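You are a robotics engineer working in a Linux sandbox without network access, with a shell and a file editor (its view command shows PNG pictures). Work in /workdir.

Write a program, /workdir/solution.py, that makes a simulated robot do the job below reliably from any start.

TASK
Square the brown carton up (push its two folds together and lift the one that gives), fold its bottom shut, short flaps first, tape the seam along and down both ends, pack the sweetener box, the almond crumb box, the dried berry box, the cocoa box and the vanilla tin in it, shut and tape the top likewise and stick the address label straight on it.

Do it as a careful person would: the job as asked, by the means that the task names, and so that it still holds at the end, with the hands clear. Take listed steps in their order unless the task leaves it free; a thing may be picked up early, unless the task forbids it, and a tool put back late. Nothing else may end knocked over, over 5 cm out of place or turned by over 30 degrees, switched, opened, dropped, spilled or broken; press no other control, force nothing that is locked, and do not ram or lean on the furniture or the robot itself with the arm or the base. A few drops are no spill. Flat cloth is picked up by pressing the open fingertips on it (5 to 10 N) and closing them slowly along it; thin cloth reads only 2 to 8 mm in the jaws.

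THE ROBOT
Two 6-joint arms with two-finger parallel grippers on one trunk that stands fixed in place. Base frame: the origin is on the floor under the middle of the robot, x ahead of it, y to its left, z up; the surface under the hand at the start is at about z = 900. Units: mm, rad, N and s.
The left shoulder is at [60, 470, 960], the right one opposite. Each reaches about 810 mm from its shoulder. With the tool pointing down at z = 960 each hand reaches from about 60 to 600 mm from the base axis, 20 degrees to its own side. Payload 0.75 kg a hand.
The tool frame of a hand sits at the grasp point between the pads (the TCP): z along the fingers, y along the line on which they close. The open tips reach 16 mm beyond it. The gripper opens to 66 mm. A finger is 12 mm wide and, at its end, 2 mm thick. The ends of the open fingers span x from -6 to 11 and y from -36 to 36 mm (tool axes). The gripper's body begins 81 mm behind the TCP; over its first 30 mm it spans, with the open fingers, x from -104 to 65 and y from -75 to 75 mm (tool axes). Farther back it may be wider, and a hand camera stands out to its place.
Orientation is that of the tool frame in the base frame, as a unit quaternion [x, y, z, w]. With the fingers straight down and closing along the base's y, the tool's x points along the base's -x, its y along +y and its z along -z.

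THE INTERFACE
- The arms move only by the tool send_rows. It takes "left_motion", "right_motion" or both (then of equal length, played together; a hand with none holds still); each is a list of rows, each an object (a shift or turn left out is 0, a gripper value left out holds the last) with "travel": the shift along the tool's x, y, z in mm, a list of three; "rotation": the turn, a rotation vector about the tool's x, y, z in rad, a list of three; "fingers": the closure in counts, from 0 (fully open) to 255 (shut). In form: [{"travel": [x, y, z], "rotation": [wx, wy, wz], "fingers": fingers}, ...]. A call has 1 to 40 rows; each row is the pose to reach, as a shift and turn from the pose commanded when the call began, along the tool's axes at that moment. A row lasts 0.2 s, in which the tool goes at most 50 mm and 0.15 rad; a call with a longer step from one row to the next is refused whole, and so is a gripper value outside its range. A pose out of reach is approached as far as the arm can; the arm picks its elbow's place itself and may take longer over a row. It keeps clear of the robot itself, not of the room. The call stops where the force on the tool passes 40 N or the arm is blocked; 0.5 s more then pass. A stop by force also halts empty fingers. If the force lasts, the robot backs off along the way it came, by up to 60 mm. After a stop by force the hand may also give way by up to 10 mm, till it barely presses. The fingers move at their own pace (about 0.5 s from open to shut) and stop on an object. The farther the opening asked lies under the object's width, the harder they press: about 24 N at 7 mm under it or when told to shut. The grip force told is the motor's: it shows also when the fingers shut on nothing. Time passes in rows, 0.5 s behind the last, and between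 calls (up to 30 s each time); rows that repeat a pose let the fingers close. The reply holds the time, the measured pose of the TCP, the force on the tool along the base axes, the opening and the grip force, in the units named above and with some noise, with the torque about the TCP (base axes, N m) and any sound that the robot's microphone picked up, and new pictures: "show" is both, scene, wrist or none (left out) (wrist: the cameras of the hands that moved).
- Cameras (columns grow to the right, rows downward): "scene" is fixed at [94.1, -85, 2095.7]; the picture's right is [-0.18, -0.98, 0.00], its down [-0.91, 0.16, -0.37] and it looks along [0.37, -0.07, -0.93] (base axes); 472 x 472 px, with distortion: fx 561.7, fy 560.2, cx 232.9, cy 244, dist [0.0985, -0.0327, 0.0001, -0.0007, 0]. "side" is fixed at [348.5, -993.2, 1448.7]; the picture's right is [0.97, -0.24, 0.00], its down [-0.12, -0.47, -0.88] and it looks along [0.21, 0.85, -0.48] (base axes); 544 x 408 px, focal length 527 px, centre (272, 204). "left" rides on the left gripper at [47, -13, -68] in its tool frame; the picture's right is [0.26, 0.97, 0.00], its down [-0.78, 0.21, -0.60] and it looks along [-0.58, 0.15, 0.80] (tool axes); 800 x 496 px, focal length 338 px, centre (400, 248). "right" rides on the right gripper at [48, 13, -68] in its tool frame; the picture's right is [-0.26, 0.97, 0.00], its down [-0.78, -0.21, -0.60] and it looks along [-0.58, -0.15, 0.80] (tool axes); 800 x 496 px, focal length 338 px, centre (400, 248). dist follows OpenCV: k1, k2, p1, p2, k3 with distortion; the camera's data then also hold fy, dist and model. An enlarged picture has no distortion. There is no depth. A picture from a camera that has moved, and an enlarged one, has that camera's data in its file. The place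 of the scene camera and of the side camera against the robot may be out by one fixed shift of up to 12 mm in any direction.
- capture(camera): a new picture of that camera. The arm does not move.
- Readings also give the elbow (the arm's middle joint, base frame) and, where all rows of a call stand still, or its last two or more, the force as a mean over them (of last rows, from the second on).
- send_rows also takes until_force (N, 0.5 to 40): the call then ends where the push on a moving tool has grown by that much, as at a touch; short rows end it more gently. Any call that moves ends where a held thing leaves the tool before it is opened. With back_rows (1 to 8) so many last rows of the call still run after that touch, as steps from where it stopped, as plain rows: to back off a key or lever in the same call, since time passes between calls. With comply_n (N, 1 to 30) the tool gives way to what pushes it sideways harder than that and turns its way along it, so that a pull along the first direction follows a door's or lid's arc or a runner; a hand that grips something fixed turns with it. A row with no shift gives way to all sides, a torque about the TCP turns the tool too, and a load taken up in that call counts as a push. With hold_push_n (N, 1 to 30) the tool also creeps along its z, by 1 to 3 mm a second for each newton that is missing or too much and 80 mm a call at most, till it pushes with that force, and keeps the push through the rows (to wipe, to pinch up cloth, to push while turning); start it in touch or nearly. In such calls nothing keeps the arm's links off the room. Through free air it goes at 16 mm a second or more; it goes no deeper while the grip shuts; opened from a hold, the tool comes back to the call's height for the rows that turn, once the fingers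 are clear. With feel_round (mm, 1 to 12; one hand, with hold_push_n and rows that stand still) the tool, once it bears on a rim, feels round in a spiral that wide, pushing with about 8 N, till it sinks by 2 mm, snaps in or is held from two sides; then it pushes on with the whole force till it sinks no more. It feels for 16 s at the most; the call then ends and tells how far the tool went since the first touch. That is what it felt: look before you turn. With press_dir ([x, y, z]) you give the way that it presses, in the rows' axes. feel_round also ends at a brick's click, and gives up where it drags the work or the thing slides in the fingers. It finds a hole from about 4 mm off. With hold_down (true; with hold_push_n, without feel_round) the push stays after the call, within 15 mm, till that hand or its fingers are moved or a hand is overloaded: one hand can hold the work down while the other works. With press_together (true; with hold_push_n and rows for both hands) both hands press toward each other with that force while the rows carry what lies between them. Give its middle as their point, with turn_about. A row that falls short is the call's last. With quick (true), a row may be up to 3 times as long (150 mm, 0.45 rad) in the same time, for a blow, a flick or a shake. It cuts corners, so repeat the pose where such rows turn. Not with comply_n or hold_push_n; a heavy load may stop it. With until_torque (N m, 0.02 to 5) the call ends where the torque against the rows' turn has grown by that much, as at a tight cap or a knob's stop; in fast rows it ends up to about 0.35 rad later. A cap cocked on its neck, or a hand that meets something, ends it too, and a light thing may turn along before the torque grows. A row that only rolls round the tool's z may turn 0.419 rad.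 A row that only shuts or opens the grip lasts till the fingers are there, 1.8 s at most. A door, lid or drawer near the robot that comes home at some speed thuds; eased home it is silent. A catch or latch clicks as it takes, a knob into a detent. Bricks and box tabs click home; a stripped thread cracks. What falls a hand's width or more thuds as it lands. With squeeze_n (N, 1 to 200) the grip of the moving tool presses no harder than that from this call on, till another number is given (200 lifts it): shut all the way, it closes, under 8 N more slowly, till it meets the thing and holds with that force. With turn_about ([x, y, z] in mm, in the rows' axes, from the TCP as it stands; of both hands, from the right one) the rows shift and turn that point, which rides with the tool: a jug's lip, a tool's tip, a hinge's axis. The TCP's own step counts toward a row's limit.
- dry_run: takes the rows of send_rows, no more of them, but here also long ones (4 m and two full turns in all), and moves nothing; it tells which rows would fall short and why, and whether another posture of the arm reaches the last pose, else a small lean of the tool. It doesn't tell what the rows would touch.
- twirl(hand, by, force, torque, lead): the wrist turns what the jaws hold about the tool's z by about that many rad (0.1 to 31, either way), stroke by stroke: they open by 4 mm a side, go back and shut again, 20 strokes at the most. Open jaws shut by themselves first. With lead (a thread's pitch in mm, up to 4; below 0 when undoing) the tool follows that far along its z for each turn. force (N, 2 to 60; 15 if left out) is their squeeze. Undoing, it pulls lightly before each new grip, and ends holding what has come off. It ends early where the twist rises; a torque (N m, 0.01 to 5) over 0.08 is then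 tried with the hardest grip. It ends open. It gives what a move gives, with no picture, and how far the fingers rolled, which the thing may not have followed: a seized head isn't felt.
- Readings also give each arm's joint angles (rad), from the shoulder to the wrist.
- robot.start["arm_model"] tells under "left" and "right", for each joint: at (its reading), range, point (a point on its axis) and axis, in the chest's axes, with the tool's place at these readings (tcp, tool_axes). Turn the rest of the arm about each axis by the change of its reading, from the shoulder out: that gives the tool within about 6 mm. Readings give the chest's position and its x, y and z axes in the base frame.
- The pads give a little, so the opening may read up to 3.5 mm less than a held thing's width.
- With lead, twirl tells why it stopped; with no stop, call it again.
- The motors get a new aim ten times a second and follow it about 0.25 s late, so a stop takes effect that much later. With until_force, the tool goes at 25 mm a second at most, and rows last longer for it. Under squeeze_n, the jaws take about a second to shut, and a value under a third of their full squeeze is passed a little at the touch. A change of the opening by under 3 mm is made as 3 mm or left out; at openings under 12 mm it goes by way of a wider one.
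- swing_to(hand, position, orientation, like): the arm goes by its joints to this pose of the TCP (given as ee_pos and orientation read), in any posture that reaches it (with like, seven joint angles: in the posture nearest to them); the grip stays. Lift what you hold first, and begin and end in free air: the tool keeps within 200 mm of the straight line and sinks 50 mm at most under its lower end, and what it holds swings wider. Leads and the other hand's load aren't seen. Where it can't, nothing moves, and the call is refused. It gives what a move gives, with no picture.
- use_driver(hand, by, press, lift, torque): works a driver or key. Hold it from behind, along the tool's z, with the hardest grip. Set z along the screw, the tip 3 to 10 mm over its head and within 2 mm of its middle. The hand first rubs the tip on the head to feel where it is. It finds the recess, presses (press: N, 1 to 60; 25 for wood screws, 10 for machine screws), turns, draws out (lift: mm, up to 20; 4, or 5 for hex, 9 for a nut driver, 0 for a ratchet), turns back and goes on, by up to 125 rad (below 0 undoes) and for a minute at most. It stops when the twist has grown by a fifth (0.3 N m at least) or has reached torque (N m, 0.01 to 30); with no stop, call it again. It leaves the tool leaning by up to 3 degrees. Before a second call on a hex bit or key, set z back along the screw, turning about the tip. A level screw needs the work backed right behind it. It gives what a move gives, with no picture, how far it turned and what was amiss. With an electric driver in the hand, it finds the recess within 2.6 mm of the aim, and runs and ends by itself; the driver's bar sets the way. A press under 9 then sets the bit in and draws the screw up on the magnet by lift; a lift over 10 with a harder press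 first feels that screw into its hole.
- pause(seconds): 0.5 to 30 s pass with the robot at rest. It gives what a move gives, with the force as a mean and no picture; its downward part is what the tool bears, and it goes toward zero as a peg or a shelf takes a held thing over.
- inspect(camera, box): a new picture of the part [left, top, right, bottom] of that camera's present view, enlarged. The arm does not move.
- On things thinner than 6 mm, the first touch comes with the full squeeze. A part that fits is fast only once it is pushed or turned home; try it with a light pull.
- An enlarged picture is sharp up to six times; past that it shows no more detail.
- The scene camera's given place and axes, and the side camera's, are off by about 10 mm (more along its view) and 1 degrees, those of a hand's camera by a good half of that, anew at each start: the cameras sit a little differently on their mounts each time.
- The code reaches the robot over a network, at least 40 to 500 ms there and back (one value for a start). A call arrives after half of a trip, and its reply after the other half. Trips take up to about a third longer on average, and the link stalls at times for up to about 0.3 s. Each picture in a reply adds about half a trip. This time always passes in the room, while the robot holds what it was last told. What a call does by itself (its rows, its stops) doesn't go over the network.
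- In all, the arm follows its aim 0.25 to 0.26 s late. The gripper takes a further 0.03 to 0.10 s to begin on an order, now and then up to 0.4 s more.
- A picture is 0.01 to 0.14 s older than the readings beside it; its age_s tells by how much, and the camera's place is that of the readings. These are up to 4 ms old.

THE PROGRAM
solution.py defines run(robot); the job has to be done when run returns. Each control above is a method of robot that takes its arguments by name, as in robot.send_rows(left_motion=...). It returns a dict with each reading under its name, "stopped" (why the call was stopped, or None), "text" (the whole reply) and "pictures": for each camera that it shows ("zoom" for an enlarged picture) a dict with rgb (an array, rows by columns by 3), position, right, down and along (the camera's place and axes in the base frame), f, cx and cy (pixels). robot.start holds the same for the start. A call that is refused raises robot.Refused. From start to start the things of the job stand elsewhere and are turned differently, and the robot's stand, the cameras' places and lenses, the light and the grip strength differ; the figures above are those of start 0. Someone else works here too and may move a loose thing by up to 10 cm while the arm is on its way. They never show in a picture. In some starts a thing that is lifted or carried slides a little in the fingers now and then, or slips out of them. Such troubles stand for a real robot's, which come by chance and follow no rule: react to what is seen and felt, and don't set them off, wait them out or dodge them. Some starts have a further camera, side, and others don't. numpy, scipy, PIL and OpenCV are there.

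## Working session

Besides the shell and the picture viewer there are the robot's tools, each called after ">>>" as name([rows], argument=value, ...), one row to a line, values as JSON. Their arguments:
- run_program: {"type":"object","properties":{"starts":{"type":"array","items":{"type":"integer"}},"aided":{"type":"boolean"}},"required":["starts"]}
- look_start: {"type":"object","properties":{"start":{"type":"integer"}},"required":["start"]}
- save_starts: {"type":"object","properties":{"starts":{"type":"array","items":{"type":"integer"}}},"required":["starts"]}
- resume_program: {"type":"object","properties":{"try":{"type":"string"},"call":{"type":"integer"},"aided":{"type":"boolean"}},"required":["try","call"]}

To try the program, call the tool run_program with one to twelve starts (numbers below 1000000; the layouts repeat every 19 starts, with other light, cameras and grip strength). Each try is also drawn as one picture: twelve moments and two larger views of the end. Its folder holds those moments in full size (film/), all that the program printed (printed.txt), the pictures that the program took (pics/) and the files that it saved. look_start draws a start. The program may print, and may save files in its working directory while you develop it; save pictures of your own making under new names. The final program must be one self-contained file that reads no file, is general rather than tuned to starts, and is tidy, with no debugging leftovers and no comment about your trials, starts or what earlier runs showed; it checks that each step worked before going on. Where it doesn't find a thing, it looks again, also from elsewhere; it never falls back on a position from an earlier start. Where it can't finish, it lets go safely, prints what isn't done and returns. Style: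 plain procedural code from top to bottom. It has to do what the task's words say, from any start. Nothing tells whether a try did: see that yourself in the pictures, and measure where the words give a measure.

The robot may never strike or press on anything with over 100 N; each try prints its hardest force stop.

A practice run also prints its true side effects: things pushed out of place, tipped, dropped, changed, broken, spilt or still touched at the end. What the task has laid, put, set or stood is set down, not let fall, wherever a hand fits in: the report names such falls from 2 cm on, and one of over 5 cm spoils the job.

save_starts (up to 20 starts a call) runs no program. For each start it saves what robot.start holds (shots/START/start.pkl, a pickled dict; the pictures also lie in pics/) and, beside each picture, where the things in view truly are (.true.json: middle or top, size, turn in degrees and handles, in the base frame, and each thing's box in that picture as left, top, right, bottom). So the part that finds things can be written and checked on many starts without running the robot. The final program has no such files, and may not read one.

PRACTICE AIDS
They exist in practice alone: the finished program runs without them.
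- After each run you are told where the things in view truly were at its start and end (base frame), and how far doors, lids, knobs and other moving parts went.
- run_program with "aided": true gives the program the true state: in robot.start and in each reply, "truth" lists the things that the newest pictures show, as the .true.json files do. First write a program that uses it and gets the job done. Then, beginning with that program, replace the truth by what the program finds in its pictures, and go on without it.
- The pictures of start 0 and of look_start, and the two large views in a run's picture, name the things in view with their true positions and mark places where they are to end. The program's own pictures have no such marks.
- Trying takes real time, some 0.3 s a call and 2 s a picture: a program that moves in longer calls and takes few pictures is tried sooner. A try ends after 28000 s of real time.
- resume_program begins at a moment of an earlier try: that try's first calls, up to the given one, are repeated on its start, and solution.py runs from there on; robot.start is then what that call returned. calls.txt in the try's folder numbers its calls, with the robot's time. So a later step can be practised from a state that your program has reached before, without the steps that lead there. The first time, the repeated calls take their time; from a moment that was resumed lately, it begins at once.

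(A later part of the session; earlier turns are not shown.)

```bash
cd /workdir; cat src/c1_pictures.py src/c2_finding.py
```

```text
# ---------------------------------------------------------------- pictures

# Ranges of hue (degrees), saturation and brightness.
COLOURS = {'card': ((24, 46), (.2, 1), (.09, 2)),
           'wood': ((24, 44), (.2, .66), (.25, 2)),
           'tape': ((22, 44), (.66, 1), (.1, 2)),
           'red': ((-14, 9), (.4, 1), (.12, 2)),
           'white': ((-120, 240), (0, .17), (.55, 2)),
           'pale': ((-120, 240), (0, .24), (.45, 2)),
           'dark': ((-120, 240), (0, .3), (0, .4)),
           'sweetener box': ((155, 192), (.25, 1), (.2, 2)),
           'almond crumb box': ((39.5, 58), (.5, 1), (.35, 2)),
           'dried berry box': ((-28, 2), (.25, 1), (.3, 2)),
           'cocoa box': ((2, 25), (.25, 1), (.12, .62)),
           'vanilla tin': ((-120, 240), (0, .2), (.5, 2))}
CORNERS = vec(list(itertools.product((-1, 1), repeat=3)))
EDGES = vec([np.roll((t, a, b), k) for k in range(3) for a in (-1, 1) for b in (-1, 1)
             for t in np.linspace(-.88, .88, 8)])
EDGE_AXES = np.repeat(np.eye(3), 32, 0)


def note_cameras(pictures):
    """Keeps each camera's colour cast, and what the fixed cameras take in."""
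    S.update(cast={}, fixed={}, camera_error=np.zeros(6))
    for camera, picture in pictures.items():
        rgb = cv2.blur(picture['rgb'], (3, 3)).reshape(-1, 3).astype(float)
        grey = rgb[(rgb.min(1) > .75 * rgb.max(1)) & (rgb.max(1) < 250)].sum(0) + 1
        S['cast'][camera] = grey / grey.mean()
        if camera not in SHOULDER:
            S['fixed'][camera] = {**pinhole(picture), 'size': picture['rgb'].shape[1::-1]}


def pinhole(picture):
    return {'eye': vec(picture['position']), 'axes': vec(picture['right'], picture['down'], picture['along']).T,
            'f': picture['f'], 'centre': vec(picture['cx'], picture['cy'])}


def corrected(view, error):
    return {**view, 'eye': view['eye'] + error[:3], 'axes': rot(np.radians(error[3:])) @ view['axes']}


def as_view(picture, camera):
    """A picture with its colour cast taken out, and with the camera's place as well as it is known."""
    rgb = cv2.GaussianBlur(np.float32(picture['rgb'] / 255 / S['cast'][camera]), (0, 0), 0.8)
    hue, saturation, brightness = cv2.split(cv2.cvtColor(rgb, cv2.COLOR_RGB2HSV))
    view = {**pinhole(picture), 'rgb': rgb, 'hsv': ((hue + 120) % 360 - 120, saturation, brightness)}
    return corrected(view, S['camera_error'] * (camera == 'scene'))


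def pixels(view, points):
    d = (points - view['eye']) @ view['axes']
    return d[..., :2] / np.maximum(d[..., 2:], 5) * view['f'] + view['centre']


def look(centre=None, radius=0, camera='scene'):
    """A fixed camera's enlarged picture of the place round a point, or of all that it takes in."""
    view = corrected(S['fixed'][camera], S['camera_error'] * (camera == 'scene'))
    box = vec(0, 0, *view['size'])
    if centre is not None:
        half = min(radius * view['f'] / norm(centre - view['eye']), *box[2:] / 2)
        middle = np.clip(pixels(view, centre), half, box[2:] - half)
        box = np.concatenate([middle - half, middle + half])
    reply = note(S['robot'].inspect(camera=camera, box=[int(b) for b in box]))
    dev_save(reply['pictures']['zoom'], camera)  #D
    return as_view(reply['pictures']['zoom'], camera)


def look_by_hand(hand):
    picture = note(S['robot'].capture(camera=hand))['pictures'][hand]
    dev_save(picture, hand)  #D
    return as_view(picture, hand)


def colour(view, name):
    """How much each pixel is of that colour, from 0 to 1."""
    share = 1
    for image, (low, high), soft, limits in zip(view['hsv'], COLOURS[name], (4, .07, .06), ((-120, 240), (0, 1), (0, 2))):
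        inside = np.minimum(image - low + 99 * (low == limits[0]), high - image + 99 * (high == limits[1]))
        share = np.minimum(share, np.clip(inside / soft + .5, 0, 1))
    return np.float32(share)


def corners(thing):
    centre, axes, half = thing
    return centre + (CORNERS * half) @ axes.T


def cylinder(frame, centre, radius, low, high):
    return vec([at(frame, centre[0] + radius * cos(a), centre[1] + radius * sin(a), z)
                for a in range(0, 360, 15) for z in (low, high)])


def paint(view, solids, image=None, value=1):
    """Draws the outlines of convex solids, each given by its corners, filled."""
    image = np.zeros(view['rgb'].shape[:2], np.uint8) if image is None else image
    for points in solids:
        if ((points - view['eye']) @ view['axes'][:, 2]).min() > 10:
            cv2.fillConvexPoly(image, cv2.convexHull(np.int32(pixels(view, points) * 16)), value, shift=4)
    return image


def from_above(view, image, centre, reach, step):
    """An image as it shows on the level plane round a point: rows go with y, columns with x."""
    offsets = np.arange(-reach, reach + step / 2, step)
    grid = np.dstack([*np.meshgrid(offsets, offsets), np.zeros((len(offsets),) * 2)]) + centre
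    return cv2.remap(image, np.float32(pixels(view, grid)), None, cv2.INTER_LINEAR, borderValue=.4), grid


def match(view, image, outlines, centre, reach, turns):
    """Where within reach, and how turned, flat outlines stand out most in an image; and by how much, up to 1."""
    size = max(np.abs(outline).max() for outline in outlines)
    step = max(size / 45, (reach + size) / 200)
    band, half = int(size / 5 / step) + 2, int(1.7 * size / step) + 3
    plane, grid = from_above(view, image, centre, reach + half * step, step)
    found = []
    for turn in turns:
        inside = np.zeros((2 * half + 1,) * 2, np.uint8)
        for outline in outlines:
            points = (outline @ rz(turn)[:2, :2].T / step + half) * 16
            cv2.fillConvexPoly(inside, cv2.convexHull(np.int32(points)), 1, shift=4)
        round_it = cv2.dilate(inside, cv2.getStructuringElement(cv2.MORPH_ELLIPSE, (2 * band + 1,) * 2)) - inside
        score = cv2.matchTemplate(plane, np.float32(inside / inside.sum() - round_it / round_it.sum()), cv2.TM_CCORR)
        _, best, _, (column, line) = cv2.minMaxLoc(score)
        found.append((best, (grid[line + half, column + half], rz(turn))))
    return max(found, key=lambda f: f[0])[::-1]


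def rectangle(length, breadth, *_):
    return CORNERS[::2, :2] * (length, breadth) / 2


def covering(view, image, solids):
    """How many square mm more of the solids' outline lie on an image's ones than on its zeros."""
    mask = paint(view, solids)
    return (2 * cv2.mean(image, mask)[0] - 1) * cv2.countNonZero(mask) * (norm(solids[0][0] - view['eye']) / view['f'])**2


def standing_out(view, image, solids):
    """By how much an image is higher within the solids' outline than round it."""
    mask = paint(view, solids)
    band = cv2.dilate(mask, np.ones((21, 21))) - cv2.dilate(mask, np.ones((5, 5)))
    return cv2.mean(image, mask)[0] - cv2.mean(image, band)[0]


def edge_map(view, faint=.012):
    """How plain an edge each pixel lies on, as a tensor that gives this for every direction."""
    du, dv = (cv2.Sobel(view['rgb'], cv2.CV_32F, *order) / 8 for order in ((1, 0), (0, 1)))
    tensor = cv2.GaussianBlur(np.dstack([(a * b).mean(2) for a, b in ((du, du), (du, dv), (dv, dv))]), (0, 0), .8)
    return cv2.GaussianBlur(tensor / (tensor[..., :1] + tensor[..., 2:] + faint**2), (0, 0), 1.3)


def edge_support(view, edges, blocks):
    """How many mm more of the blocks' visible edges lie on edges of the picture than beside them."""
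    centres, axes, halves = (vec([b[k] for b in blocks]) for k in range(3))
    points = (centres[:, None] + (EDGES * halves[:, None]) @ axes.transpose(0, 2, 1)).reshape(-1, 3)
    runs = ((EDGE_AXES * halves[:, None]) @ axes.transpose(0, 2, 1)).reshape(-1, 3)
    lengths = norm(runs, axis=1) / 4
    points, runs, lengths = points[lengths > 1], runs[lengths > 1], lengths[lengths > 1]
    start, ray = (points - centres[:, None]) @ axes, (view['eye'] - points) @ axes + 1e-9
    middle, spread = -start / ray, (halves[:, None] - .3) / np.abs(ray)
    hidden = (np.maximum((middle - spread).max(2), 0) < (middle + spread).min(2)).any(0)
    uv = pixels(view, points[~hidden])
    du, dv = (pixels(view, (points + runs / 50)[~hidden]) - uv).T + 1e-9
    uu, cross, vv = cv2.remap(edges, np.float32(uv[None]), None, cv2.INTER_LINEAR)[0].T
    across = (uu * dv**2 - 2 * cross * du * dv + vv * du**2) / (du**2 + dv**2)
    return (across - .3 * (uu + vv - across) - .25) @ lengths[~hidden]


def best_fit(merit, start, spans, shares=(1, .5, .3, .15, .08, .04)):
    """The numbers of the highest merit, from searching each in turn within ever smaller spans."""
    best = vec(start)
    top = merit(best)
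    for share, k in itertools.product(shares, np.flatnonzero(spans)):
        steps = np.linspace(-1, 1, 16 if share > .4 else 6)
        for trial in best + np.outer(steps * share * spans[k], np.eye(len(best))[k]):
            value = merit(trial)
            if value > top:
                best, top = trial, value
    return best


def nudged(frame, x, y, turn, *_):
    return at(frame, x, y, 0), frame[1] @ rz(turn)
# ---------------------------------------------------------------- finding things in a picture
# Each of these looks within reach of a point, and gives the thing's frame or None.

def level(point, z):
    return vec(point[0], point[1], z)


def fit_block(view, image, frame, size, spans, edge_weight):
    """The frame, near the given one, on which a block of that size stands."""
    edges = edge_map(view)

    def merit(numbers):
        thing = standing(nudged(frame, *numbers), size)
        return covering(view, image, [corners(thing)]) + edge_weight * edge_support(view, edges, [thing])

    return nudged(frame, *best_fit(merit, (0, 0, 0), spans, (1, .4, .2, .1)))


def find_flat(view, centre, reach):
    """The flat carton; its frame's origin is the middle of its left fold."""
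    size, image = (2 * FLAT_REACH, 2 * FLAT_HALF + 4, 8), colour(view, 'wood')
    if 'board' in S:
        paint(view, [corners(standing(S['board'], BOARD))], image, .5)
    (origin, axes), score = match(view, image, [rectangle(*size)], level(centre, TABLE + 8), reach, range(-48, 49, 3))
    dev_score('flat', score)  #D
    if score > .6:
        return nudged(fit_block(view, image, (level(origin, TABLE), axes), size, (8, 8, 3), 2), 0, FLAT_HALF, 0)


def find_board(view, centre, reach):
    image = np.maximum(colour(view, 'wood'), .6 - .6 * colour(view, 'dark'))
    if 'flat' in S:
        paint(view, [corners(standing(S['flat'], (2 * FLAT_REACH + 30, 2 * FLAT_HALF + 30, 8), 0, -FLAT_HALF, 0))], image, .2)
    (origin, axes), score = match(view, image, [rectangle(*BOARD)], level(centre, TABLE + BOARD[2]), reach, range(-42, 43, 3))
    dev_score('board', score)  #D
    if score > .35:
        return fit_block(view, image, (level(origin, TABLE), axes), BOARD, (8, 8, 3), 2)


def find_counter_edge(view, centre):
    """The x at which the dark counter begins."""
    plane, grid = from_above(view, colour(view, 'dark'), level(centre, TABLE), 500, 2)
    lines = np.abs(grid[:, 0, 1] - centre[1]) < 450
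    steps = cv2.blur(plane, (7, 1))[lines]
    rise = np.clip(steps[:, 8:] - steps[:, :-8], -.2, 1).mean(0)
    x = grid[0, 4:-4, 0]
    return x[np.argmax(np.where((x > 150) & (x < centre[0] - 100), rise, -1))]


def ground_at(point):
    return TABLE + BOARD[2] * (np.abs(local(S['board'], point)[:2]) < BOARD[:2] / 2).all()


def filled(image):
    """An image of ones and zeros with the holes in its patches of ones filled."""
    outlines = cv2.findContours(cv2.morphologyEx(np.uint8(image > .5), cv2.MORPH_OPEN, np.ones((3, 3))),
                                cv2.RETR_EXTERNAL, cv2.CHAIN_APPROX_SIMPLE)[0]
    return cv2.drawContours(np.float32(image), outlines, -1, 1, cv2.FILLED)


def on_counter(view, image, value=0):
    """An image with the floor in front of the counter painted over."""
    lines, columns = np.indices(image.shape)
    normal = np.cross(vec(S['edge'] - 10, 0, TABLE) - view['eye'], Y) @ view['axes']
    side = normal[0] * (columns - view['centre'][0]) + normal[1] * (lines - view['centre'][1]) + normal[2] * view['f']
    return np.float32(np.where(side > 0, image, value))


def box_image(view, name, centre):
    """The patches of a box's colour that aren't too large for it, with its white field and the glare on it."""
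    length = int(ITEMS[name][0][0] * view['f'] / norm(centre - view['eye']))
    own = on_counter(view, cv2.morphologyEx(colour(view, name), cv2.MORPH_OPEN, np.ones((3, 3))))
    _, patches, sizes, _ = cv2.connectedComponentsWithStats(np.uint8(own > .3))
    own *= (sizes[:, 2:4].max(1) < 2.5 * length)[patches]
    image = np.maximum(own, .8 * np.minimum(colour(view, 'pale'), cv2.dilate(own, np.ones((length * 4 // 5,) * 2))))
    return np.maximum(image, .8 * cv2.morphologyEx(image, cv2.MORPH_CLOSE, np.ones((length // 6,) * 2)))


def find_box(name, view, centre, reach):
    size, image = ITEMS[name][0], box_image(view, name, centre)
    top = level(centre, TABLE + size[2] + BOARD[2] / 2)
    origin = match(view, image, [rectangle(size[1], size[1])], top, reach, [0])[0][0]
    frame = level(origin, ground_at(origin)), np.eye(3)

    def merit(numbers):
        return covering(view, image, [corners(standing(nudged(frame, *numbers), size))])

    fits = [best_fit(merit, (0, 0, turn), (size[0] / 2, size[0] / 2, 30), (.9, .4, .2)) for turn in (-60, 0, 60)]
    frame = fit_block(view, image, nudged(frame, *max(fits, key=merit)), size, (6, 6, 8), 2)
    score = standing_out(view, image, [corners(standing(frame, size))])
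    dev_score(name, score)  #D
    if score > .55:
        return level(frame[0], ground_at(frame[0])), frame[1]


def find_tin(name, view, centre, reach):
    size, image = ITEMS[name][0], on_counter(view, colour(view, name), .3)
    paint(view, [corners(thing) for thing in surroundings(name)[3:]], image, .3)
    disc = cylinder((np.zeros(3), np.eye(3)), (0, 0), size[0] / 2, 0, 0)[:, :2]
    (origin, axes), score = match(view, image, [disc], level(centre, TABLE + size[2] + BOARD[2] / 2), reach, [0])
    dev_score(name, score)  #D
    if score > .6:
        frame = level(origin, ground_at(origin)), axes
        return nudged(frame, *best_fit(
            lambda numbers: covering(view, image, [cylinder(nudged(frame, *numbers), (0, 0), size[0] / 2, 28, size[2])]),
            (0, 0, 0), (12, 12, 0)))


def find_item(name, view, centre, reach):
    return (find_tin if name.endswith('tin') else find_box)(name, view, centre, reach)


def find_label(view, centre, reach, height=TABLE + LABEL_HEIGHT, turns=range(-45, 46, 3)):
    image = cv2.morphologyEx(colour(view, 'white'), cv2.MORPH_CLOSE, np.ones((7, 7)))
    frame, score = match(view, image, [rectangle(*LABEL)], level(centre, height), reach, turns)
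    dev_score('label', score)  #D
    if score > .55:
        return fit_block(view, image, frame, (*LABEL, 1), (5, 5, 3), 1)


def gun_solids(gun):
    """The tape gun's roll, the red hub in it and the red handle."""
    bar = [at(gun, x, HANDLE[1] + 12 * cos(a), 17 * sin(a)) for x in (-153, -30) for a in range(0, 360, 30)]
    return cylinder(gun, ROLL, ROLL_RADIUS, -24, 24), cylinder(gun, ROLL, 37, 25, 25), vec(bar)


def find_gun(view, centre, reach):
    red = on_counter(view, colour(view, 'red'), .3)
    both = np.maximum(colour(view, 'tape'), red)
    outlines = [solid[:, :2] for solid in gun_solids((np.zeros(3), np.eye(3)))[1:]]
    (origin, axes), score = match(view, red, outlines, level(centre, TABLE + GUN_HEIGHT + 18), reach, range(-60, 61, 4))
    frame = level(origin, TABLE + GUN_HEIGHT), axes

    def merit(numbers):
        solids = gun_solids(nudged(frame, *numbers))
        return covering(view, both, solids[:1]) / 2 + covering(view, red, solids[1:])

    dev_score('gun', score)  #D
    if score > .5:
        return nudged(frame, *best_fit(merit, (0, 0, 0), (10, 10, 6)))


def find_carton(view, expected, end, angles, reach):
    """The standing carton and the angles of its upper flaps: each of its faces shows in an even shade."""
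    card = colour(view, 'card')
    edges = edge_map(view) * cv2.dilate(card, np.ones((7, 7)))[..., None]
    small = {**view, 'f': view['f'] / 3, 'centre': view['centre'] / 3}
    shade = (card * (.2 + view['hsv'][2]))[::3, ::3]
    ground = paint(small, [corners(surroundings()[2])], np.zeros(shade.shape, np.uint8), 10)
    paint(small, map(corners, surroundings()[3:]), ground, 11)
    weight = (norm(expected[0] - view['eye']) / small['f'])**2 / np.percentile(shade, 95)**2

    def blocks(numbers):
        return carton_blocks(nudged(expected, *numbers), end, numbers[4:], numbers[3])

    def faces(numbers):
        parts, image = blocks(numbers), ground.copy()
        paint(small, [np.vstack([corners(wall)[::2] for wall in parts[:4]])], image, 9)
        for k in np.argsort([norm(view['eye'] - part[0]) - 2 * part[0][2] for part in parts])[::-1]:
            paint(small, [corners(parts[k])], image, int(k) + 1)
        return image.ravel()

    def evenness(numbers):
        image = faces(numbers)
        sums, sizes = np.bincount(image, shade.ravel())[1:], np.bincount(image)[1:]
        unlikely = np.abs(numbers[4:] - angles).sum() + numbers[3]**2 + 99 * np.maximum(numbers[4:] - 93, 0).sum()
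        return weight * sums @ (sums / (sizes + 9)) - 2 * unlikely

    def merit(numbers):
        return evenness(numbers) + EDGEW * edge_support(view, edges, blocks(numbers))

    def with_best_flaps(numbers, flaps):
        for flap in np.eye(8)[flaps]:
            numbers = max((numbers + flap * (angle - numbers) for angle in range(-52, 93, 6)), key=merit)
            numbers = best_fit(merit, numbers, 4 * flap, (.4,))
        return numbers

    numbers = best_fit(evenness, (0, 0, 0, 0, *angles), (reach, reach, 30, 0, 0, 0, 0, 0), (1, .5, .2))
    numbers = best_fit(evenness, numbers, (8, 8, 6, 6, 30, 30, 30, 30), (.4, .4))
    numbers = best_fit(merit, numbers, (0, 8, 4, 6, 0, 10, 0, 10), (.4, .4))
    for axis, flaps, most in ((0, [4, 6], 36), (1, [5, 7], 12)):
        way = np.append(rz(numbers[2])[:2, axis], np.zeros(6))
        numbers = max((with_best_flaps(numbers + shift * way, flaps) for shift in range(-most, most + 1, 4)), key=merit)
        numbers = best_fit(merit, numbers, (4, 4, 3, 5, 10, 10, 10, 10), (1, .4, .2))
    image, seen = faces(numbers), card[::3, ::3].ravel()
    band = cv2.dilate(np.uint8((image > 0) & (image < 10)).reshape(shade.shape), np.ones((9, 9))).ravel() & (image == 0)
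    score = seen[(image > 0) & (image < 9)].mean() - seen[band > 0].mean()
    dev_score('carton', score, numbers=numbers, blocks=blocks(numbers), merit=merit, evenness=evenness)  #D
    if score > .6:
        return nudged(expected, *numbers), numbers[4:]


EDGEW = 3
def find_fingertips(view, hand):
    """The point, at their height, at which the shut fingertips show over a light ground."""
    (tips, R), (_, saturation, brightness) = where(hand), view['hsv']
    ground = np.percentile(brightness, 75)
    image = filled((saturation < .26) & (brightness < .9 * ground) | (brightness < .3 * ground))

    def fingers(frame, margin=0):
        return frame[0] + vec([(x * (6 + .34 * back + margin), y * (2 + .36 * back + margin), -back)
                               for back in (-margin, 36) for x in (-1, 1) for y in (-1, 1)]) @ (frame[1] @ R).T

    def merit(numbers):
        return 2 * covering(view, image, [fingers(nudged(rough, *numbers))]) - covering(view, image, [fingers(nudged(rough, *numbers), 7)])

    rays = fingers((tips, np.eye(3))) - view['eye']
    outline = view['eye'] + rays * (tips[2] - view['eye'][2]) / rays[:, 2:] - tips
    rough, score = match(view, image, [outline[:, :2]], tips, 65, range(-8, 9, 4))
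    dev_score('tip', score, outline=rough[0] + outline @ rough[1].T)  #D
    if score > .42:
        return nudged(rough, *best_fit(merit, (0, 0, 0), (5, 5, 6), (1, .4, .3, .2, .1)))[0]
```

```bash
cd /workdir; cat src/d_steps.py
```

```text
# ---------------------------------------------------------------- helpers for the steps

PARK = {'left': (vec(200, 560, 1150), aim(30, 80)), 'right': (vec(200, -560, 1150), aim(-30, 80))}


def require(ok, trouble):
    if not ok:
        raise Failed(trouble)


def holds(hand, size):
    return size - 4.5 < width(hand) < size + 3 and width(hand) > 1


def park(*hands):
    swing(**{h: PARK[h] for h in hands})


def back_off(hand, by, rise=0):
    """The pose that much farther back along the fingers, and higher."""
    return shifted(hand, -by * goal(hand)[1][:, 2] + rise * UP)


def moved_with(pose, old, new):
    """The pose of a hand that takes the frame old to new."""
    turn = new[1] @ old[1].T
    return new[0] + turn @ (pose[0] - old[0]), turn @ pose[1]


def plan_places():
    """Where the carton is squared and where it stands: right of the board, clear of the gun."""
    x = max(S['board'][0][0], 470)
    board_edge = S['board'][0][1] - BOARD[1] / 2
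    gun_edge = S['gun'][0][1] + 63
    S['prying'] = max(455, S['edge'] + 165), min(board_edge - 18, -60)
    S['squaring'] = flat_frame(x - 35, min(board_edge - 62, 10), 0)
    S['creasing'] = flat_frame(x - 20, max(board_edge - 175, min(board_edge - 110, gun_edge + 270)), 0)
    centre = vec(x - 85, min(board_edge - 135, -170), TABLE)
    S['bench'] = centre, rz(heading(centre - SHOULDER['right']))
    S['turning'] = flat_frame(centre[0] + 10, max(centre[1] - 12, min(board_edge - 147, gun_edge + 305)), 18)
    S['packing'] = vec(centre[0], min(board_edge - 255, -240), TABLE), S['bench'][1]


# ---------------------------------------------------------------- squaring the carton up

LIP, SLOT = 228.0, 185.0   # from the left fold: where the upper flap overhangs the lower, and where it is held
SKEW = -7                 # the right hand's turn in the plane of the flap that it holds


def at_flap(flat, along, depth, height, skew):
    """The open right hand with its lower fingertip that far in from the flat carton's near edge."""
    R = flat[1] @ aim(0, 32, -90) @ ry(skew)
    return at(flat, depth - FLAT_REACH, -along, height) - R[:, 1] * OPEN / 2, R, OPEN


def left_tip_at(points, azimuths):
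    """The shut left hand with its fingertips at the first of some low points that leaves it room."""
    things, tilts = surroundings()[1:], [aim(*a) for a in itertools.product(azimuths, (58, 52, 47, 43), (0, 30, -30))]
    for point in points:
        rooms = [(clearance('left', point, R, 0, things), R) for R in tilts
                 if stretch('left', point + 15 * UP, R) < REACH - 2]
        room, R = max(rooms, key=lambda r: min(r[0], 16) - r[1][2, 2], default=(0, None))
        if room > 8:
            return point, R, 0


def prying_way(flat, skew, table=0):
    """Along the table to the lower flap's edge, up over it, and in under the upper flap."""
    return [at_flap(flat, along, depth, table + height, turn) for along, depth, height, turn in (
        (LIP, -18, 4, skew), (LIP, -13, 1, skew), (LIP, 10, 1, skew), (LIP, 11, 4, skew), (LIP, 14, 7, skew),
        (LIP - 8, 21, 8, skew), (SLOT, 34, 10, SKEW))]


def plan_prying(flat):
    """The left hand's pose on the flat carton and the right hand's skew, if both hands get there."""
    def easy(p, R, _):
        q = inverse('right', p, R)
        return q is not None and q[4] > .25 and -2.6 < q[3] < 0 and stretch('right', p, R) > 190

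    press = left_tip_at([at(flat, across, -along, 9) for along in (85, 70, 55, 42) for across in (-35, -85)],
                        range(-80, -29, 10))
    for skew in (-8, 0, 10, 20):
        if (press and at(flat, -18 - FLAT_REACH, -LIP, 0)[0] > S['edge'] + 8
                and all(easy(*pose) for pose in prying_way(flat, skew) + [at_flap(flat, LIP, -18, 110, skew)])):
            return press, skew


def touch_down(point):
    """Sets the shut right fingers down at a point, and gives their height there."""
    R = aim(heading(point - SHOULDER['right']), 82)
    swing(right=(point + 110 * UP, R, 0))
    move(speed=25, right=(point + 16 * UP, R))
    settle('right')
    return lower_until_stopped('right', 35)


def turn_flat(flat):
    """Turns the flat carton straight by a push on one end of a long edge, where there is room for that."""
    middle, angle, pushes = at(flat, 0, -FLAT_HALF, 0), -4 - heading(flat[1][:, 0]), []
    for side, offset in itertools.product((1, -1), (155, 130, 105)):
        arm = flat[1] @ vec(-side * (FLAT_REACH + 7), -side * np.sign(angle) * offset, 0)
        travel = side * flat[1][:, 0] * np.radians(abs(angle)) * 115**2 / offset
        way = [middle + t * rz(t * angle / 2) @ travel + rz(t * angle) @ arm for t in np.linspace(0, 1, 5)]
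        way.insert(0, way[0] - 16 * unit(travel))
        poses = [(p + 5 * UP, aim(heading(p - SHOULDER['right']), 82), 0) for p in way]
        if way[0][0] > S['edge'] + 10 and all(
                reachable('right', *p) and clearance('right', *p, surroundings()[1:]) > 14 for p in poses):
            pushes.append((abs((middle + travel)[0] - S['prying'][0]), way, middle + travel))
    if not pushes:
        return None
    _, way, middle = min(pushes, key=lambda push: push[0])
    print('shove', way[0], way[-1], angle)  #D
    height = touch_down(way[0]) + 3 - TABLE
    R = goal('right')[1]
    move(speed=9, right=[(p + height * UP, R) for p in way])
    move(speed=25, right=[(way[-1] + 8 * unit(way[0] - way[1]) + up * UP, R) for up in (14, 130)])
    return middle + FLAT_HALF * rz(-4)[:, 1], rz(-4)


def beside_board(flat, x):
    """The flat carton with its middle at x, and as near to the board as it fits."""
    y = S['prying'][1] - FLAT_REACH * abs(flat[1][1, 0])
    return vec(x + FLAT_HALF * flat[1][0, 1], y, TABLE), flat[1]


def drag_flat(flat, target):
    """Presses on the flat carton's middle and slides it along."""
    print('shove drag', flat[0], target[0], heading(flat[1][:, 0]))  #D
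    touch_down(at(flat, 0, -FLAT_HALF, 11))
    end = where('right')[0] + target[0] - flat[0]
    for _ in range(3):
        rest = (end - where('right')[0]) * (1, 1, 0)
        if norm(rest) > 3:
            move(speed=10, keep_trim=True, right=shifted('right', rest))
    lift_off('right', 120)
    return target


def pinch_upper_layer():
    """Holds the flat carton down, slides a finger between its layers and takes the upper long flap."""
    expected = None
    for _ in range(8):
        flat = see_flat(expected)
        plan = plan_prying(flat)
        if plan is None:
            target = beside_board(flat, S['prying'][0])
            if abs(heading(flat[1][:, 0]) + 4) < 6 or plan_prying((target[0] - 6 * Y, target[1])):
                expected = drag_flat(flat, target)
            else:
                expected = turn_flat(flat) or drag_flat(flat, beside_board(flat, S['edge'] + 215))
            park('right')
            continue
        (point, R, _), skew = plan
        swing(left=above('left', (point, R, 0), 120), right=at_flap(flat, LIP, -18, 110, skew))
        move(speed=22, left=(point + 14 * UP, R), right=at_flap(flat, LIP, -18, 18, skew))
        settle('left', 'right')
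        move(speed=8, keep_trim=True, left=[(point, R), (point, R, 0, -9 * UP)])
        lower_until_stopped('right', 38)
        tip, R = where('right')
        table = (tip + R[:, 1] * OPEN / 2)[2] - TABLE
        rep('left', 'press'); rep('right', 'table %.1f' % table); cart()  #D
        move(speed=4, keep_trim=True, right=prying_way(flat, skew, table))
        rep('right', 'in'); cart()  #D
        shut_slowly('right')
        rep('right', 'pinch'); cart()  #D
        held = holds('right', CARD)
        if not held:
            jaws('right', OPEN)
            move(speed=10, right=[at_flap(flat, LIP, -30, table + 8, skew), at_flap(flat, LIP, -30, 110, skew)])
        if held:
            move(speed=6, right=shifted('right', -12 * UP))
        lift_off('left', 120)
        if held:
            return see_flat(flat)
        park('left', 'right')
    raise Failed('the upper layer of the flat carton could not be pinched')


def shut_slowly(hand):
    p, R, opening, _ = goal(hand)
    play({hand: [(p, R, opening * t) for t in np.linspace(1, 0, 8)[1:]]}, True)


def push_folds_together(flat):
    """Holds the left fold while the upper layer, with the right fold, is lifted and pushed at it."""
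    move(speed=10, spin=2.5, right=moved_with(goal('right'), flat, S['squaring']))
    cart('placed')  #D
    along = S['squaring'][1][:, 1]
    stop = left_tip_at([at(S['squaring'], across, -15, 9) for across in (-30, -42, -60, -80)], (-75, -65, -55))
    require(stop, 'the left hand does not reach the left fold')
    point, R, _ = stop
    swing(left=above('left', stop, 110))
    move(speed=20, left=(point + 18 * UP, R))
    settle('left')
    move(speed=6, keep_trim=True, left=[(point, R), (point, R, 0, -8 * UP)])
    rep('left', 'stop'); cart()  #D
    start, held = goal('right')[:2]

    def opened(angle, wall):
        outward = along * sin(wall) + UP * cos(wall)
        return {'right': (start + SHORT_WALL * (along * (1 - cos(angle)) + UP * sin(angle)), held),
                'left': (point + 17 * (along * (1 - cos(wall)) + UP * sin(wall)) + 4 * (outward - UP), R, 0,
                         -(8 - wall / 20) * unit(outward + UP))}

    move(speed=8, keep_trim=True, **together(opened(a, 0.85 * a) for a in range(12, 73, 12)))
    wait(6)
    rep('right', 'arc'); rep('left'); cart()  #D
    require(holds('right', CARD), 'the carton slipped from the fingers')
    move(speed=10, keep_trim=True, **together(opened(a, a) for a in (56, 40)))
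    move(speed=12, left=above('left', (where('left')[0] + 12 * along, R, 0), 20),
         right=shifted('right', -35 * along + 15 * UP))
    cart('sprung')  #D
    lift_off('left', 110)
    park('left')


def crease_corners():
    """Leans the open tube on its left fold and bends it past square, so that it stays square."""
    def leaning(angle, roll, lift=0):
        frame = S['creasing'][0] + (lift + 1) * UP, rx(-roll)
        return (at(frame, -82, SHORT_WALL * (1 - cos(angle)) - SLOT, SHORT_WALL * sin(angle) + 6),
                frame[1] @ aim(0, 10, -90) @ ry(SKEW))

    for _ in range(3):
        move(speed=20, spin=5, right=leaning(40, 60, 35))
        cart('leaning')  #D
        move(speed=11, spin=3.5, right=[leaning(*a) for a in (
            (40, 60), (55, 60), (75, 55), (95, 40), (115, 22), (130, 8), (149, 3))])
        wait(8)
        rep('right', 'over'); cart()  #D
        bent = lag('right')[2] < 26
        move(speed=12, right=[leaning(115, 4), leaning(90, 4, 10), leaning(90, 0, 50)])
        cart('hang')  #D
        require(holds('right', CARD), 'the carton slipped from the fingers')
        if bent:
            return
    raise Failed('the carton would not bend square')


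def stand_bottom_up():
    """Turns the tube's near end up and stands it as near to its place as the arm reaches."""
    centre, axes = S['bench']

    def holding(back, lift, dip, along=60):
        return (at((centre, axes), SHORT_WALL / 2 - back, along, LID['bottom'] + 33 + lift),
                axes @ aim(0, dip, -90) @ ry(SKEW))

    while not reachable('right', *holding(8, 20, 88, 68)):
        centre = centre - 5 * axes[:, 0]
    p, R = goal('right')[:2]
    high = vec(p[0], (p[1] + holding(0, 0, 0)[0][1]) / 2, 1200)
    move(speed=25, spin=5, right=[(high - 40 * UP, aim(5, 20, -90) @ ry(SKEW)),
                                  (high, aim(20, 50, -90) @ ry(SKEW)), holding(60, 85, 72)])
    cart('up')  #D
    move(speed=9, spin=3, right=[holding(40, 48, 80), holding(16, 28, 86), holding(8, 20, 88)])
    lower_until_stopped('right', 45, 4)
    rep('right', 'stood'); cart()  #D
    move(speed=5, right=[(where('right')[0] + shift * axes[:, 1], goal('right')[1]) for shift in (0, 8)])
    jaws('right', 22)
    move(speed=12, right=back_off('right', 55))
    cart('free')  #D
    S['carton'] = centre, axes
    park('right')


def holding_short_flap(end, side, across, angle=0, radius=52):
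    out, up = on_flap(HALF_LENGTH, LID[end] + SHORT_HINGE, angle, radius)
    return at(S['carton'], across, side * out, up), S['carton'][1] @ rx(side * angle) @ aim(0, 82)


def pinch_short_flap(end, side, across):
    swing(right=(*holding_short_flap(end, side, across, 0, 108), 44))
    settle('right')
    move(speed=12, right=holding_short_flap(end, side, across))
    jaws('right', 0)
    return holds('right', CARD)


def drag_to(place):
    move(speed=9, spin=2.5, right=moved_with(goal('right'), S['carton'], place))
    S['carton'] = place


def by_end_walls(frame, height, gap=0, force=0):
    """Both hands, shut, at the carton's end walls."""
    along, reach = frame[1][:, 1], HALF_LENGTH + CARD / 2 + gap
    return {'left': (at(frame, 0, reach, height), frame[1] @ aim(-90, 33), 0, -force * along),
            'right': (at(frame, 0, -reach, height), frame[1] @ aim(62, 40), 0, force * along)}


def by_long_walls(frame, height, gap=0, force=0):
    """The open right hand at the near wall, and the shut left one opposite the middle between its fingertips."""
    across, reach = frame[1][:, 0], HALF_WIDTH + 6 + gap
    return {'left': (at(frame, reach, 60, height), frame[1] @ aim(-110, 36), 0, -force * across),
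            'right': (at(frame, -reach, 60, height), frame[1] @ aim(0, 48), OPEN, force * across)}


def slide_to(place, end, clamp):
    """Clamps the carton and moves it. Slanting fingertips slide on the card, so it follows only the way they press."""
    carton, height = S['carton'], LID[end] - 22
    swing(**{h: above(h, pose, 105) for h, pose in clamp(carton, height, 30).items()})
    move(speed=20, **clamp(carton, height, 20))
    settle('left', 'right', within=3)
    move(speed=6, keep_trim=True, **together([clamp(carton, height), clamp(carton, height, 0, 4)]))
    move(speed=7, spin=2, **clamp(place, height, 0, 4))
    rel('left', 'slid'); rel('right'); cart()  #D
    move(speed=12, **together([clamp(place, height), clamp(place, height, 22),
                               {h: above(h, pose, 105) for h, pose in clamp(place, height, 30).items()}]))
    S['carton'] = place
    park('left', 'right')


def bring_to(place, end, short, long, within=16):
    """Finds the carton and, if need be, moves it to a place: by a short flap if they stand up."""
    aimed_turn = 0
    for attempt in range(5):
        S['carton'] = carton = see_carton(end, short, long)
        across, along, _ = local(carton, place[0])
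        turn = wrap(heading(place[1][:, 0]) - heading(carton[1][:, 0]))
        if max(abs(across), abs(along), abs(turn) * 2.5) < within * (1 + attempt / 4):
            return
        if not short:
            if pinch_short_flap(end, -1, 0):
                drag_to(place)
            jaws('right', 30)
            move(speed=15, right=shifted('right', 55 * UP))
            park('right')
        elif (max(abs(across), abs(turn) * 2.5) > min(abs(along), within)
              and stretch('left', *by_long_walls(carton, LID[end] - 22)['left'][:2]) < REACH + 12):
            aimed_turn += np.clip(turn, -5, 5) * (attempt > 0)
            slide_to((place[0], rz(aimed_turn) @ place[1]), end, by_long_walls)
        else:
            slide_to((at(carton, 0, along, 0), place[1]), end, by_end_walls)
    raise Failed('the carton could not be brought to its place')


def square_up():
    push_folds_together(pinch_upper_layer())
    crease_corners()
    stand_bottom_up()


# ---------------------------------------------------------------- folding flaps

SPLAY = 35   # how far the top's long flaps rest outward while the carton is packed


def on_short_flap(end, side, angle, radius, opening=OPEN):
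    """The right hand, upright, with its inner fingertip on a short flap and its outer one off the carton."""
    out, up = on_flap(HALF_LENGTH, LID[end] + SHORT_HINGE, angle, radius, 1.5)
    return at(S['carton'], 20, side * (out + opening / 2), up), S['carton'][1] @ aim(0, 80), opening


def crease_short_flap(end, side):
    """Presses a short flap far in, as it springs back by two fifths: at its wall, or else down to the items."""
    squeeze = [on_short_flap(end, side, 130 + 22 * t, 42, OPEN - 45 * t) for t in np.linspace(0, 1, 8)]
    if end == 'top':
        squeeze = [on_short_flap(end, side, angle, 44) for angle in (133, 138, 143)]
    move(speed=7, right=[on_short_flap(end, side, a, r) for a, r in ((90, 46), (112, 43), (130, 42))])
    cart('130')  #D
    play({'right': squeeze})
    wait(9)
    rep('right', 'squeezed'); cart()  #D
    play({'right': squeeze[::-2] + squeeze[:1]})
    move(speed=15, right=[on_short_flap(end, side, *a) for a in ((105, 42), (80, 42), (35, 100), (20, 108))])
    cart('free')  #D


def bend_short_flap(end, side, long):
    """Pinches a short flap, draws the carton to its place by it, and bends it half way in."""
    for _ in range(3):
        S['carton'] = see_carton(end, 0, long)
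        bent = pinch_short_flap(end, side, 22)
        if bent:
            drag_to(S['bench'])
            move(speed=8, spin=4, right=[holding_short_flap(end, side, 22, a) for a in range(10, 51, 10)])
            wait(3)
            rep('right', 'bent'); cart()  #D
            bent = width('right') < 8
            move(speed=9, spin=5, right=[holding_short_flap(end, side, 22, a) for a in (40, 28 * bent)])
        jaws('right', 26)
        move(speed=15, right=back_off('right', 60))
        cart('free')  #D
        park('right')
        if bent:
            return
    raise Failed('a short flap would not bend')


def push_short_flaps_in(end, bent):
    """Pushes both short flaps in at once, so that the light carton stays where it is."""
    def left(angle, radius, outside=4):
        out, up = on_flap(HALF_LENGTH, LID[end] + SHORT_HINGE, angle, radius, outside)
        force = S['carton'][1] @ vec(0, -cos(angle), -sin(angle)) * max(0, angle - 25) / 25
        return at(S['carton'], 20, out, up), S['carton'][1] @ aim(-90, 37, 90), 0, force

    def right(angle, radius, outside=0):
        p, R, opening = on_short_flap(end, -1, angle, radius)
        return p - outside * S['carton'][1][:, 1], R, opening

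    swing(left=left(0, 110, 70), right=right(0, 110, 10))
    move(speed=20, left=left(bent - 15, 54, 14), right=right(bent - 15, 54, 12))
    settle('left', 'right')
    cart('ready')  #D
    angles = range(bent - 5, 81, 10)
    move(speed=6, left=[left(a, 54 - a / 15) for a in angles],
         right=[right(a, 54 - a / 15, max(0, 7 - max(a, 20) / 4)) for a in angles])
    cart('80')  #D
    move(speed=6, left=left(100, 47), right=right(90, 46))
    rep('left', 'in')  #D
    crease_short_flap(end, -1)
    move(speed=15, left=[left(80, 47)[:3], left(50, 50)[:3], left(20, 70, 70)])
    park('left', 'right')


def fold_short_flaps(end, long):
    """Folds both short flaps, while the long ones stand at that angle."""
    for side in (1, -1):
        bend_short_flap(end, side, long)
    S['carton'] = see_carton(end, 25, long)
    push_short_flaps_in(end, 25)
    S['carton'] = see_carton(end, 70, long)
    swing(right=on_short_flap(end, 1, 35, 110))
    move(speed=20, right=on_short_flap(end, 1, 48, 50))
    settle('right')
    move(speed=7, right=on_short_flap(end, 1, 70, 47))
    crease_short_flap(end, 1)
    park('right')


def by_long_flap(end, hand, inward, up, push=(0, 0)):
    """The shut left hand by the far flap, or the open right one by the near flap; it pushes inward and down."""
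    side, axes = MIRROR[hand], S['carton'][1]
    R, opening = (aim(-90, 36), 0) if hand == 'left' else (aim(0, 88), OPEN - 6)
    return (at(S['carton'], side * (inward - HALF_WIDTH), 60, LID[end] + LONG_HINGE + up), axes @ R, opening,
            axes @ vec(side * push[0], 0, -push[1]))


def on_long_flap(end, hand, angle, outside=0, newtons=0):
    out, up = on_flap(0, 0, angle, 56, 7 - max(angle, 0) / 18 + outside)
    return by_long_flap(end, hand, -out, up, (newtons * cos(angle), newtons * sin(angle)))


def crease_long_flap(end, hand, rest, backed_at, newtons):
    """Folds a long flap shut and lets it spring back, while the other hand backs the opposite side."""
    other = next(h for h in SHOULDER if h != hand)

    def backing(gap, push=0):
        return by_long_walls(S['carton'], LID[end] + backed_at, gap, push)[other]

    def pushing(pose):
        return {hand: pose, other: backing(0, 0.75 * abs(pose[3] @ S['carton'][1][:, 0]))}

    edge = FLAP * sin(min(rest, 0))
    way = [by_long_flap(end, hand, inward, 50, (push, push / 3))
           for inward, push in ((edge - 40, 0), (edge - 16, 0), (edge / 2 - 5, 5), (8, 6), (27, newtons - 2))]
    if rest > 25:
        way = [on_long_flap(end, hand, rest - 12, outside) for outside in (22, 4)]
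    swing(**{h: by_long_flap(end, h, -50 + edge * (h == hand), 115) for h in SHOULDER})
    move(speed=20, **{hand: way[0], other: backing(24)})
    settle('left', 'right', within=5)
    move(speed=6, keep_trim=True, **together(map(pushing, way[1:])))
    rel(hand, 'broken'); rel(other); cart()  #D
    move(speed=5, keep_trim=True, **together(pushing(on_long_flap(end, hand, angle, 0, newtons))
                                             for angle in (45, 55, 65, 80, 93) if angle > rest))
    rel(hand, 'shut'); rel(other); cart()  #D
    wait(4)
    move(speed=12, **{hand: [on_long_flap(end, hand, *a) for a in ((88,), (70, 5), (50, 10), (20, 30))],
                      other: [backing(0), backing(0), backing(0), backing(25)]})
    cart('gable')  #D
    move(**{h: by_long_flap(end, h, -50, 115) for h in SHOULDER})
    park('left', 'right')


def fold_long_flap(end, hand, backed_at):
    """Creases the near flap with the right hand or the far one with the left, until it is seen to stay bent."""
    for newtons in (8.5, 11, 13, None):
        rest = see_flap(end, hand)
        if rest > 47:
            return
        require(newtons, 'a long flap would not fold')
        centre, axes = S['carton']
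        turn = wrap(heading(S['bench'][1][:, 0]) - heading(axes[:, 0]))
        S['carton'] = centre, rz(np.clip(turn, -7, 7)) @ axes
        crease_long_flap(end, hand, rest, backed_at, newtons)


def fold_bottom():
    fold_short_flaps('bottom', 0)
    ckpt('short')  #D
    fold_long_flap('bottom', 'right', 6)
    fold_long_flap('bottom', 'left', -14)


def trap_short_flaps(rest):
    """Wedges the top's short flaps down with the open right hand, while the left bends the far flap over them."""
    carton = S['carton']
    gap, R = at(carton, -30, 0, LID['top'] + SHORT_HINGE), carton[1] @ aim(0, 80)

    def holding(angle, back=0):
        out, up = on_flap(HALF_WIDTH, LID['top'] + LONG_HINGE, angle, 46)
        axes = carton[1] @ ry(-angle) @ aim(-90, 26)
        return at(carton, out, 72, up) - back * axes[:, 2], axes

    swing(right=(gap + 110 * UP, R, OPEN), left=(*holding(rest, 110), 44))
    move(speed=20, right=(gap + 32 * UP, R), left=holding(rest, 55))
    settle('left', 'right', within=2.5)
    move(speed=8, right=(gap - 27 * UP, R), left=holding(rest))
    jaws('left', 0)
    rel('right', 'wedge'); rel('left'); cart()  #D
    if holds('left', CARD):
        move(speed=7, spin=3.5, left=[holding(angle) for angle in np.linspace(rest, 72, 12)[1:]])
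        wait(5)
        rel('left', 'bent'); rep('left'); cart()  #D
        move(speed=9, spin=5, left=[holding(angle) for angle in (60, 50, 40)])
        rest = 40
    jaws('left', 24)
    move(speed=15, left=holding(rest, 75), right=(gap + 40 * UP, R))
    cart('free')  #D
    move(left=shifted('left', 70 * UP), right=(gap + 110 * UP, R))
    park('left', 'right')


def fold_top():
    fold_short_flaps('top', -SPLAY)
    ckpt('topshort')  #D
    for attempt in range(4):
        rest = see_flap('top', 'left')
        if rest > 28:
            break
        require(attempt < 3, 'the short flaps would not stay down')
        trap_short_flaps(rest)
    ckpt('trapped')  #D
    fold_long_flap('top', 'right', -20)
    fold_long_flap('top', 'left', -20)
```

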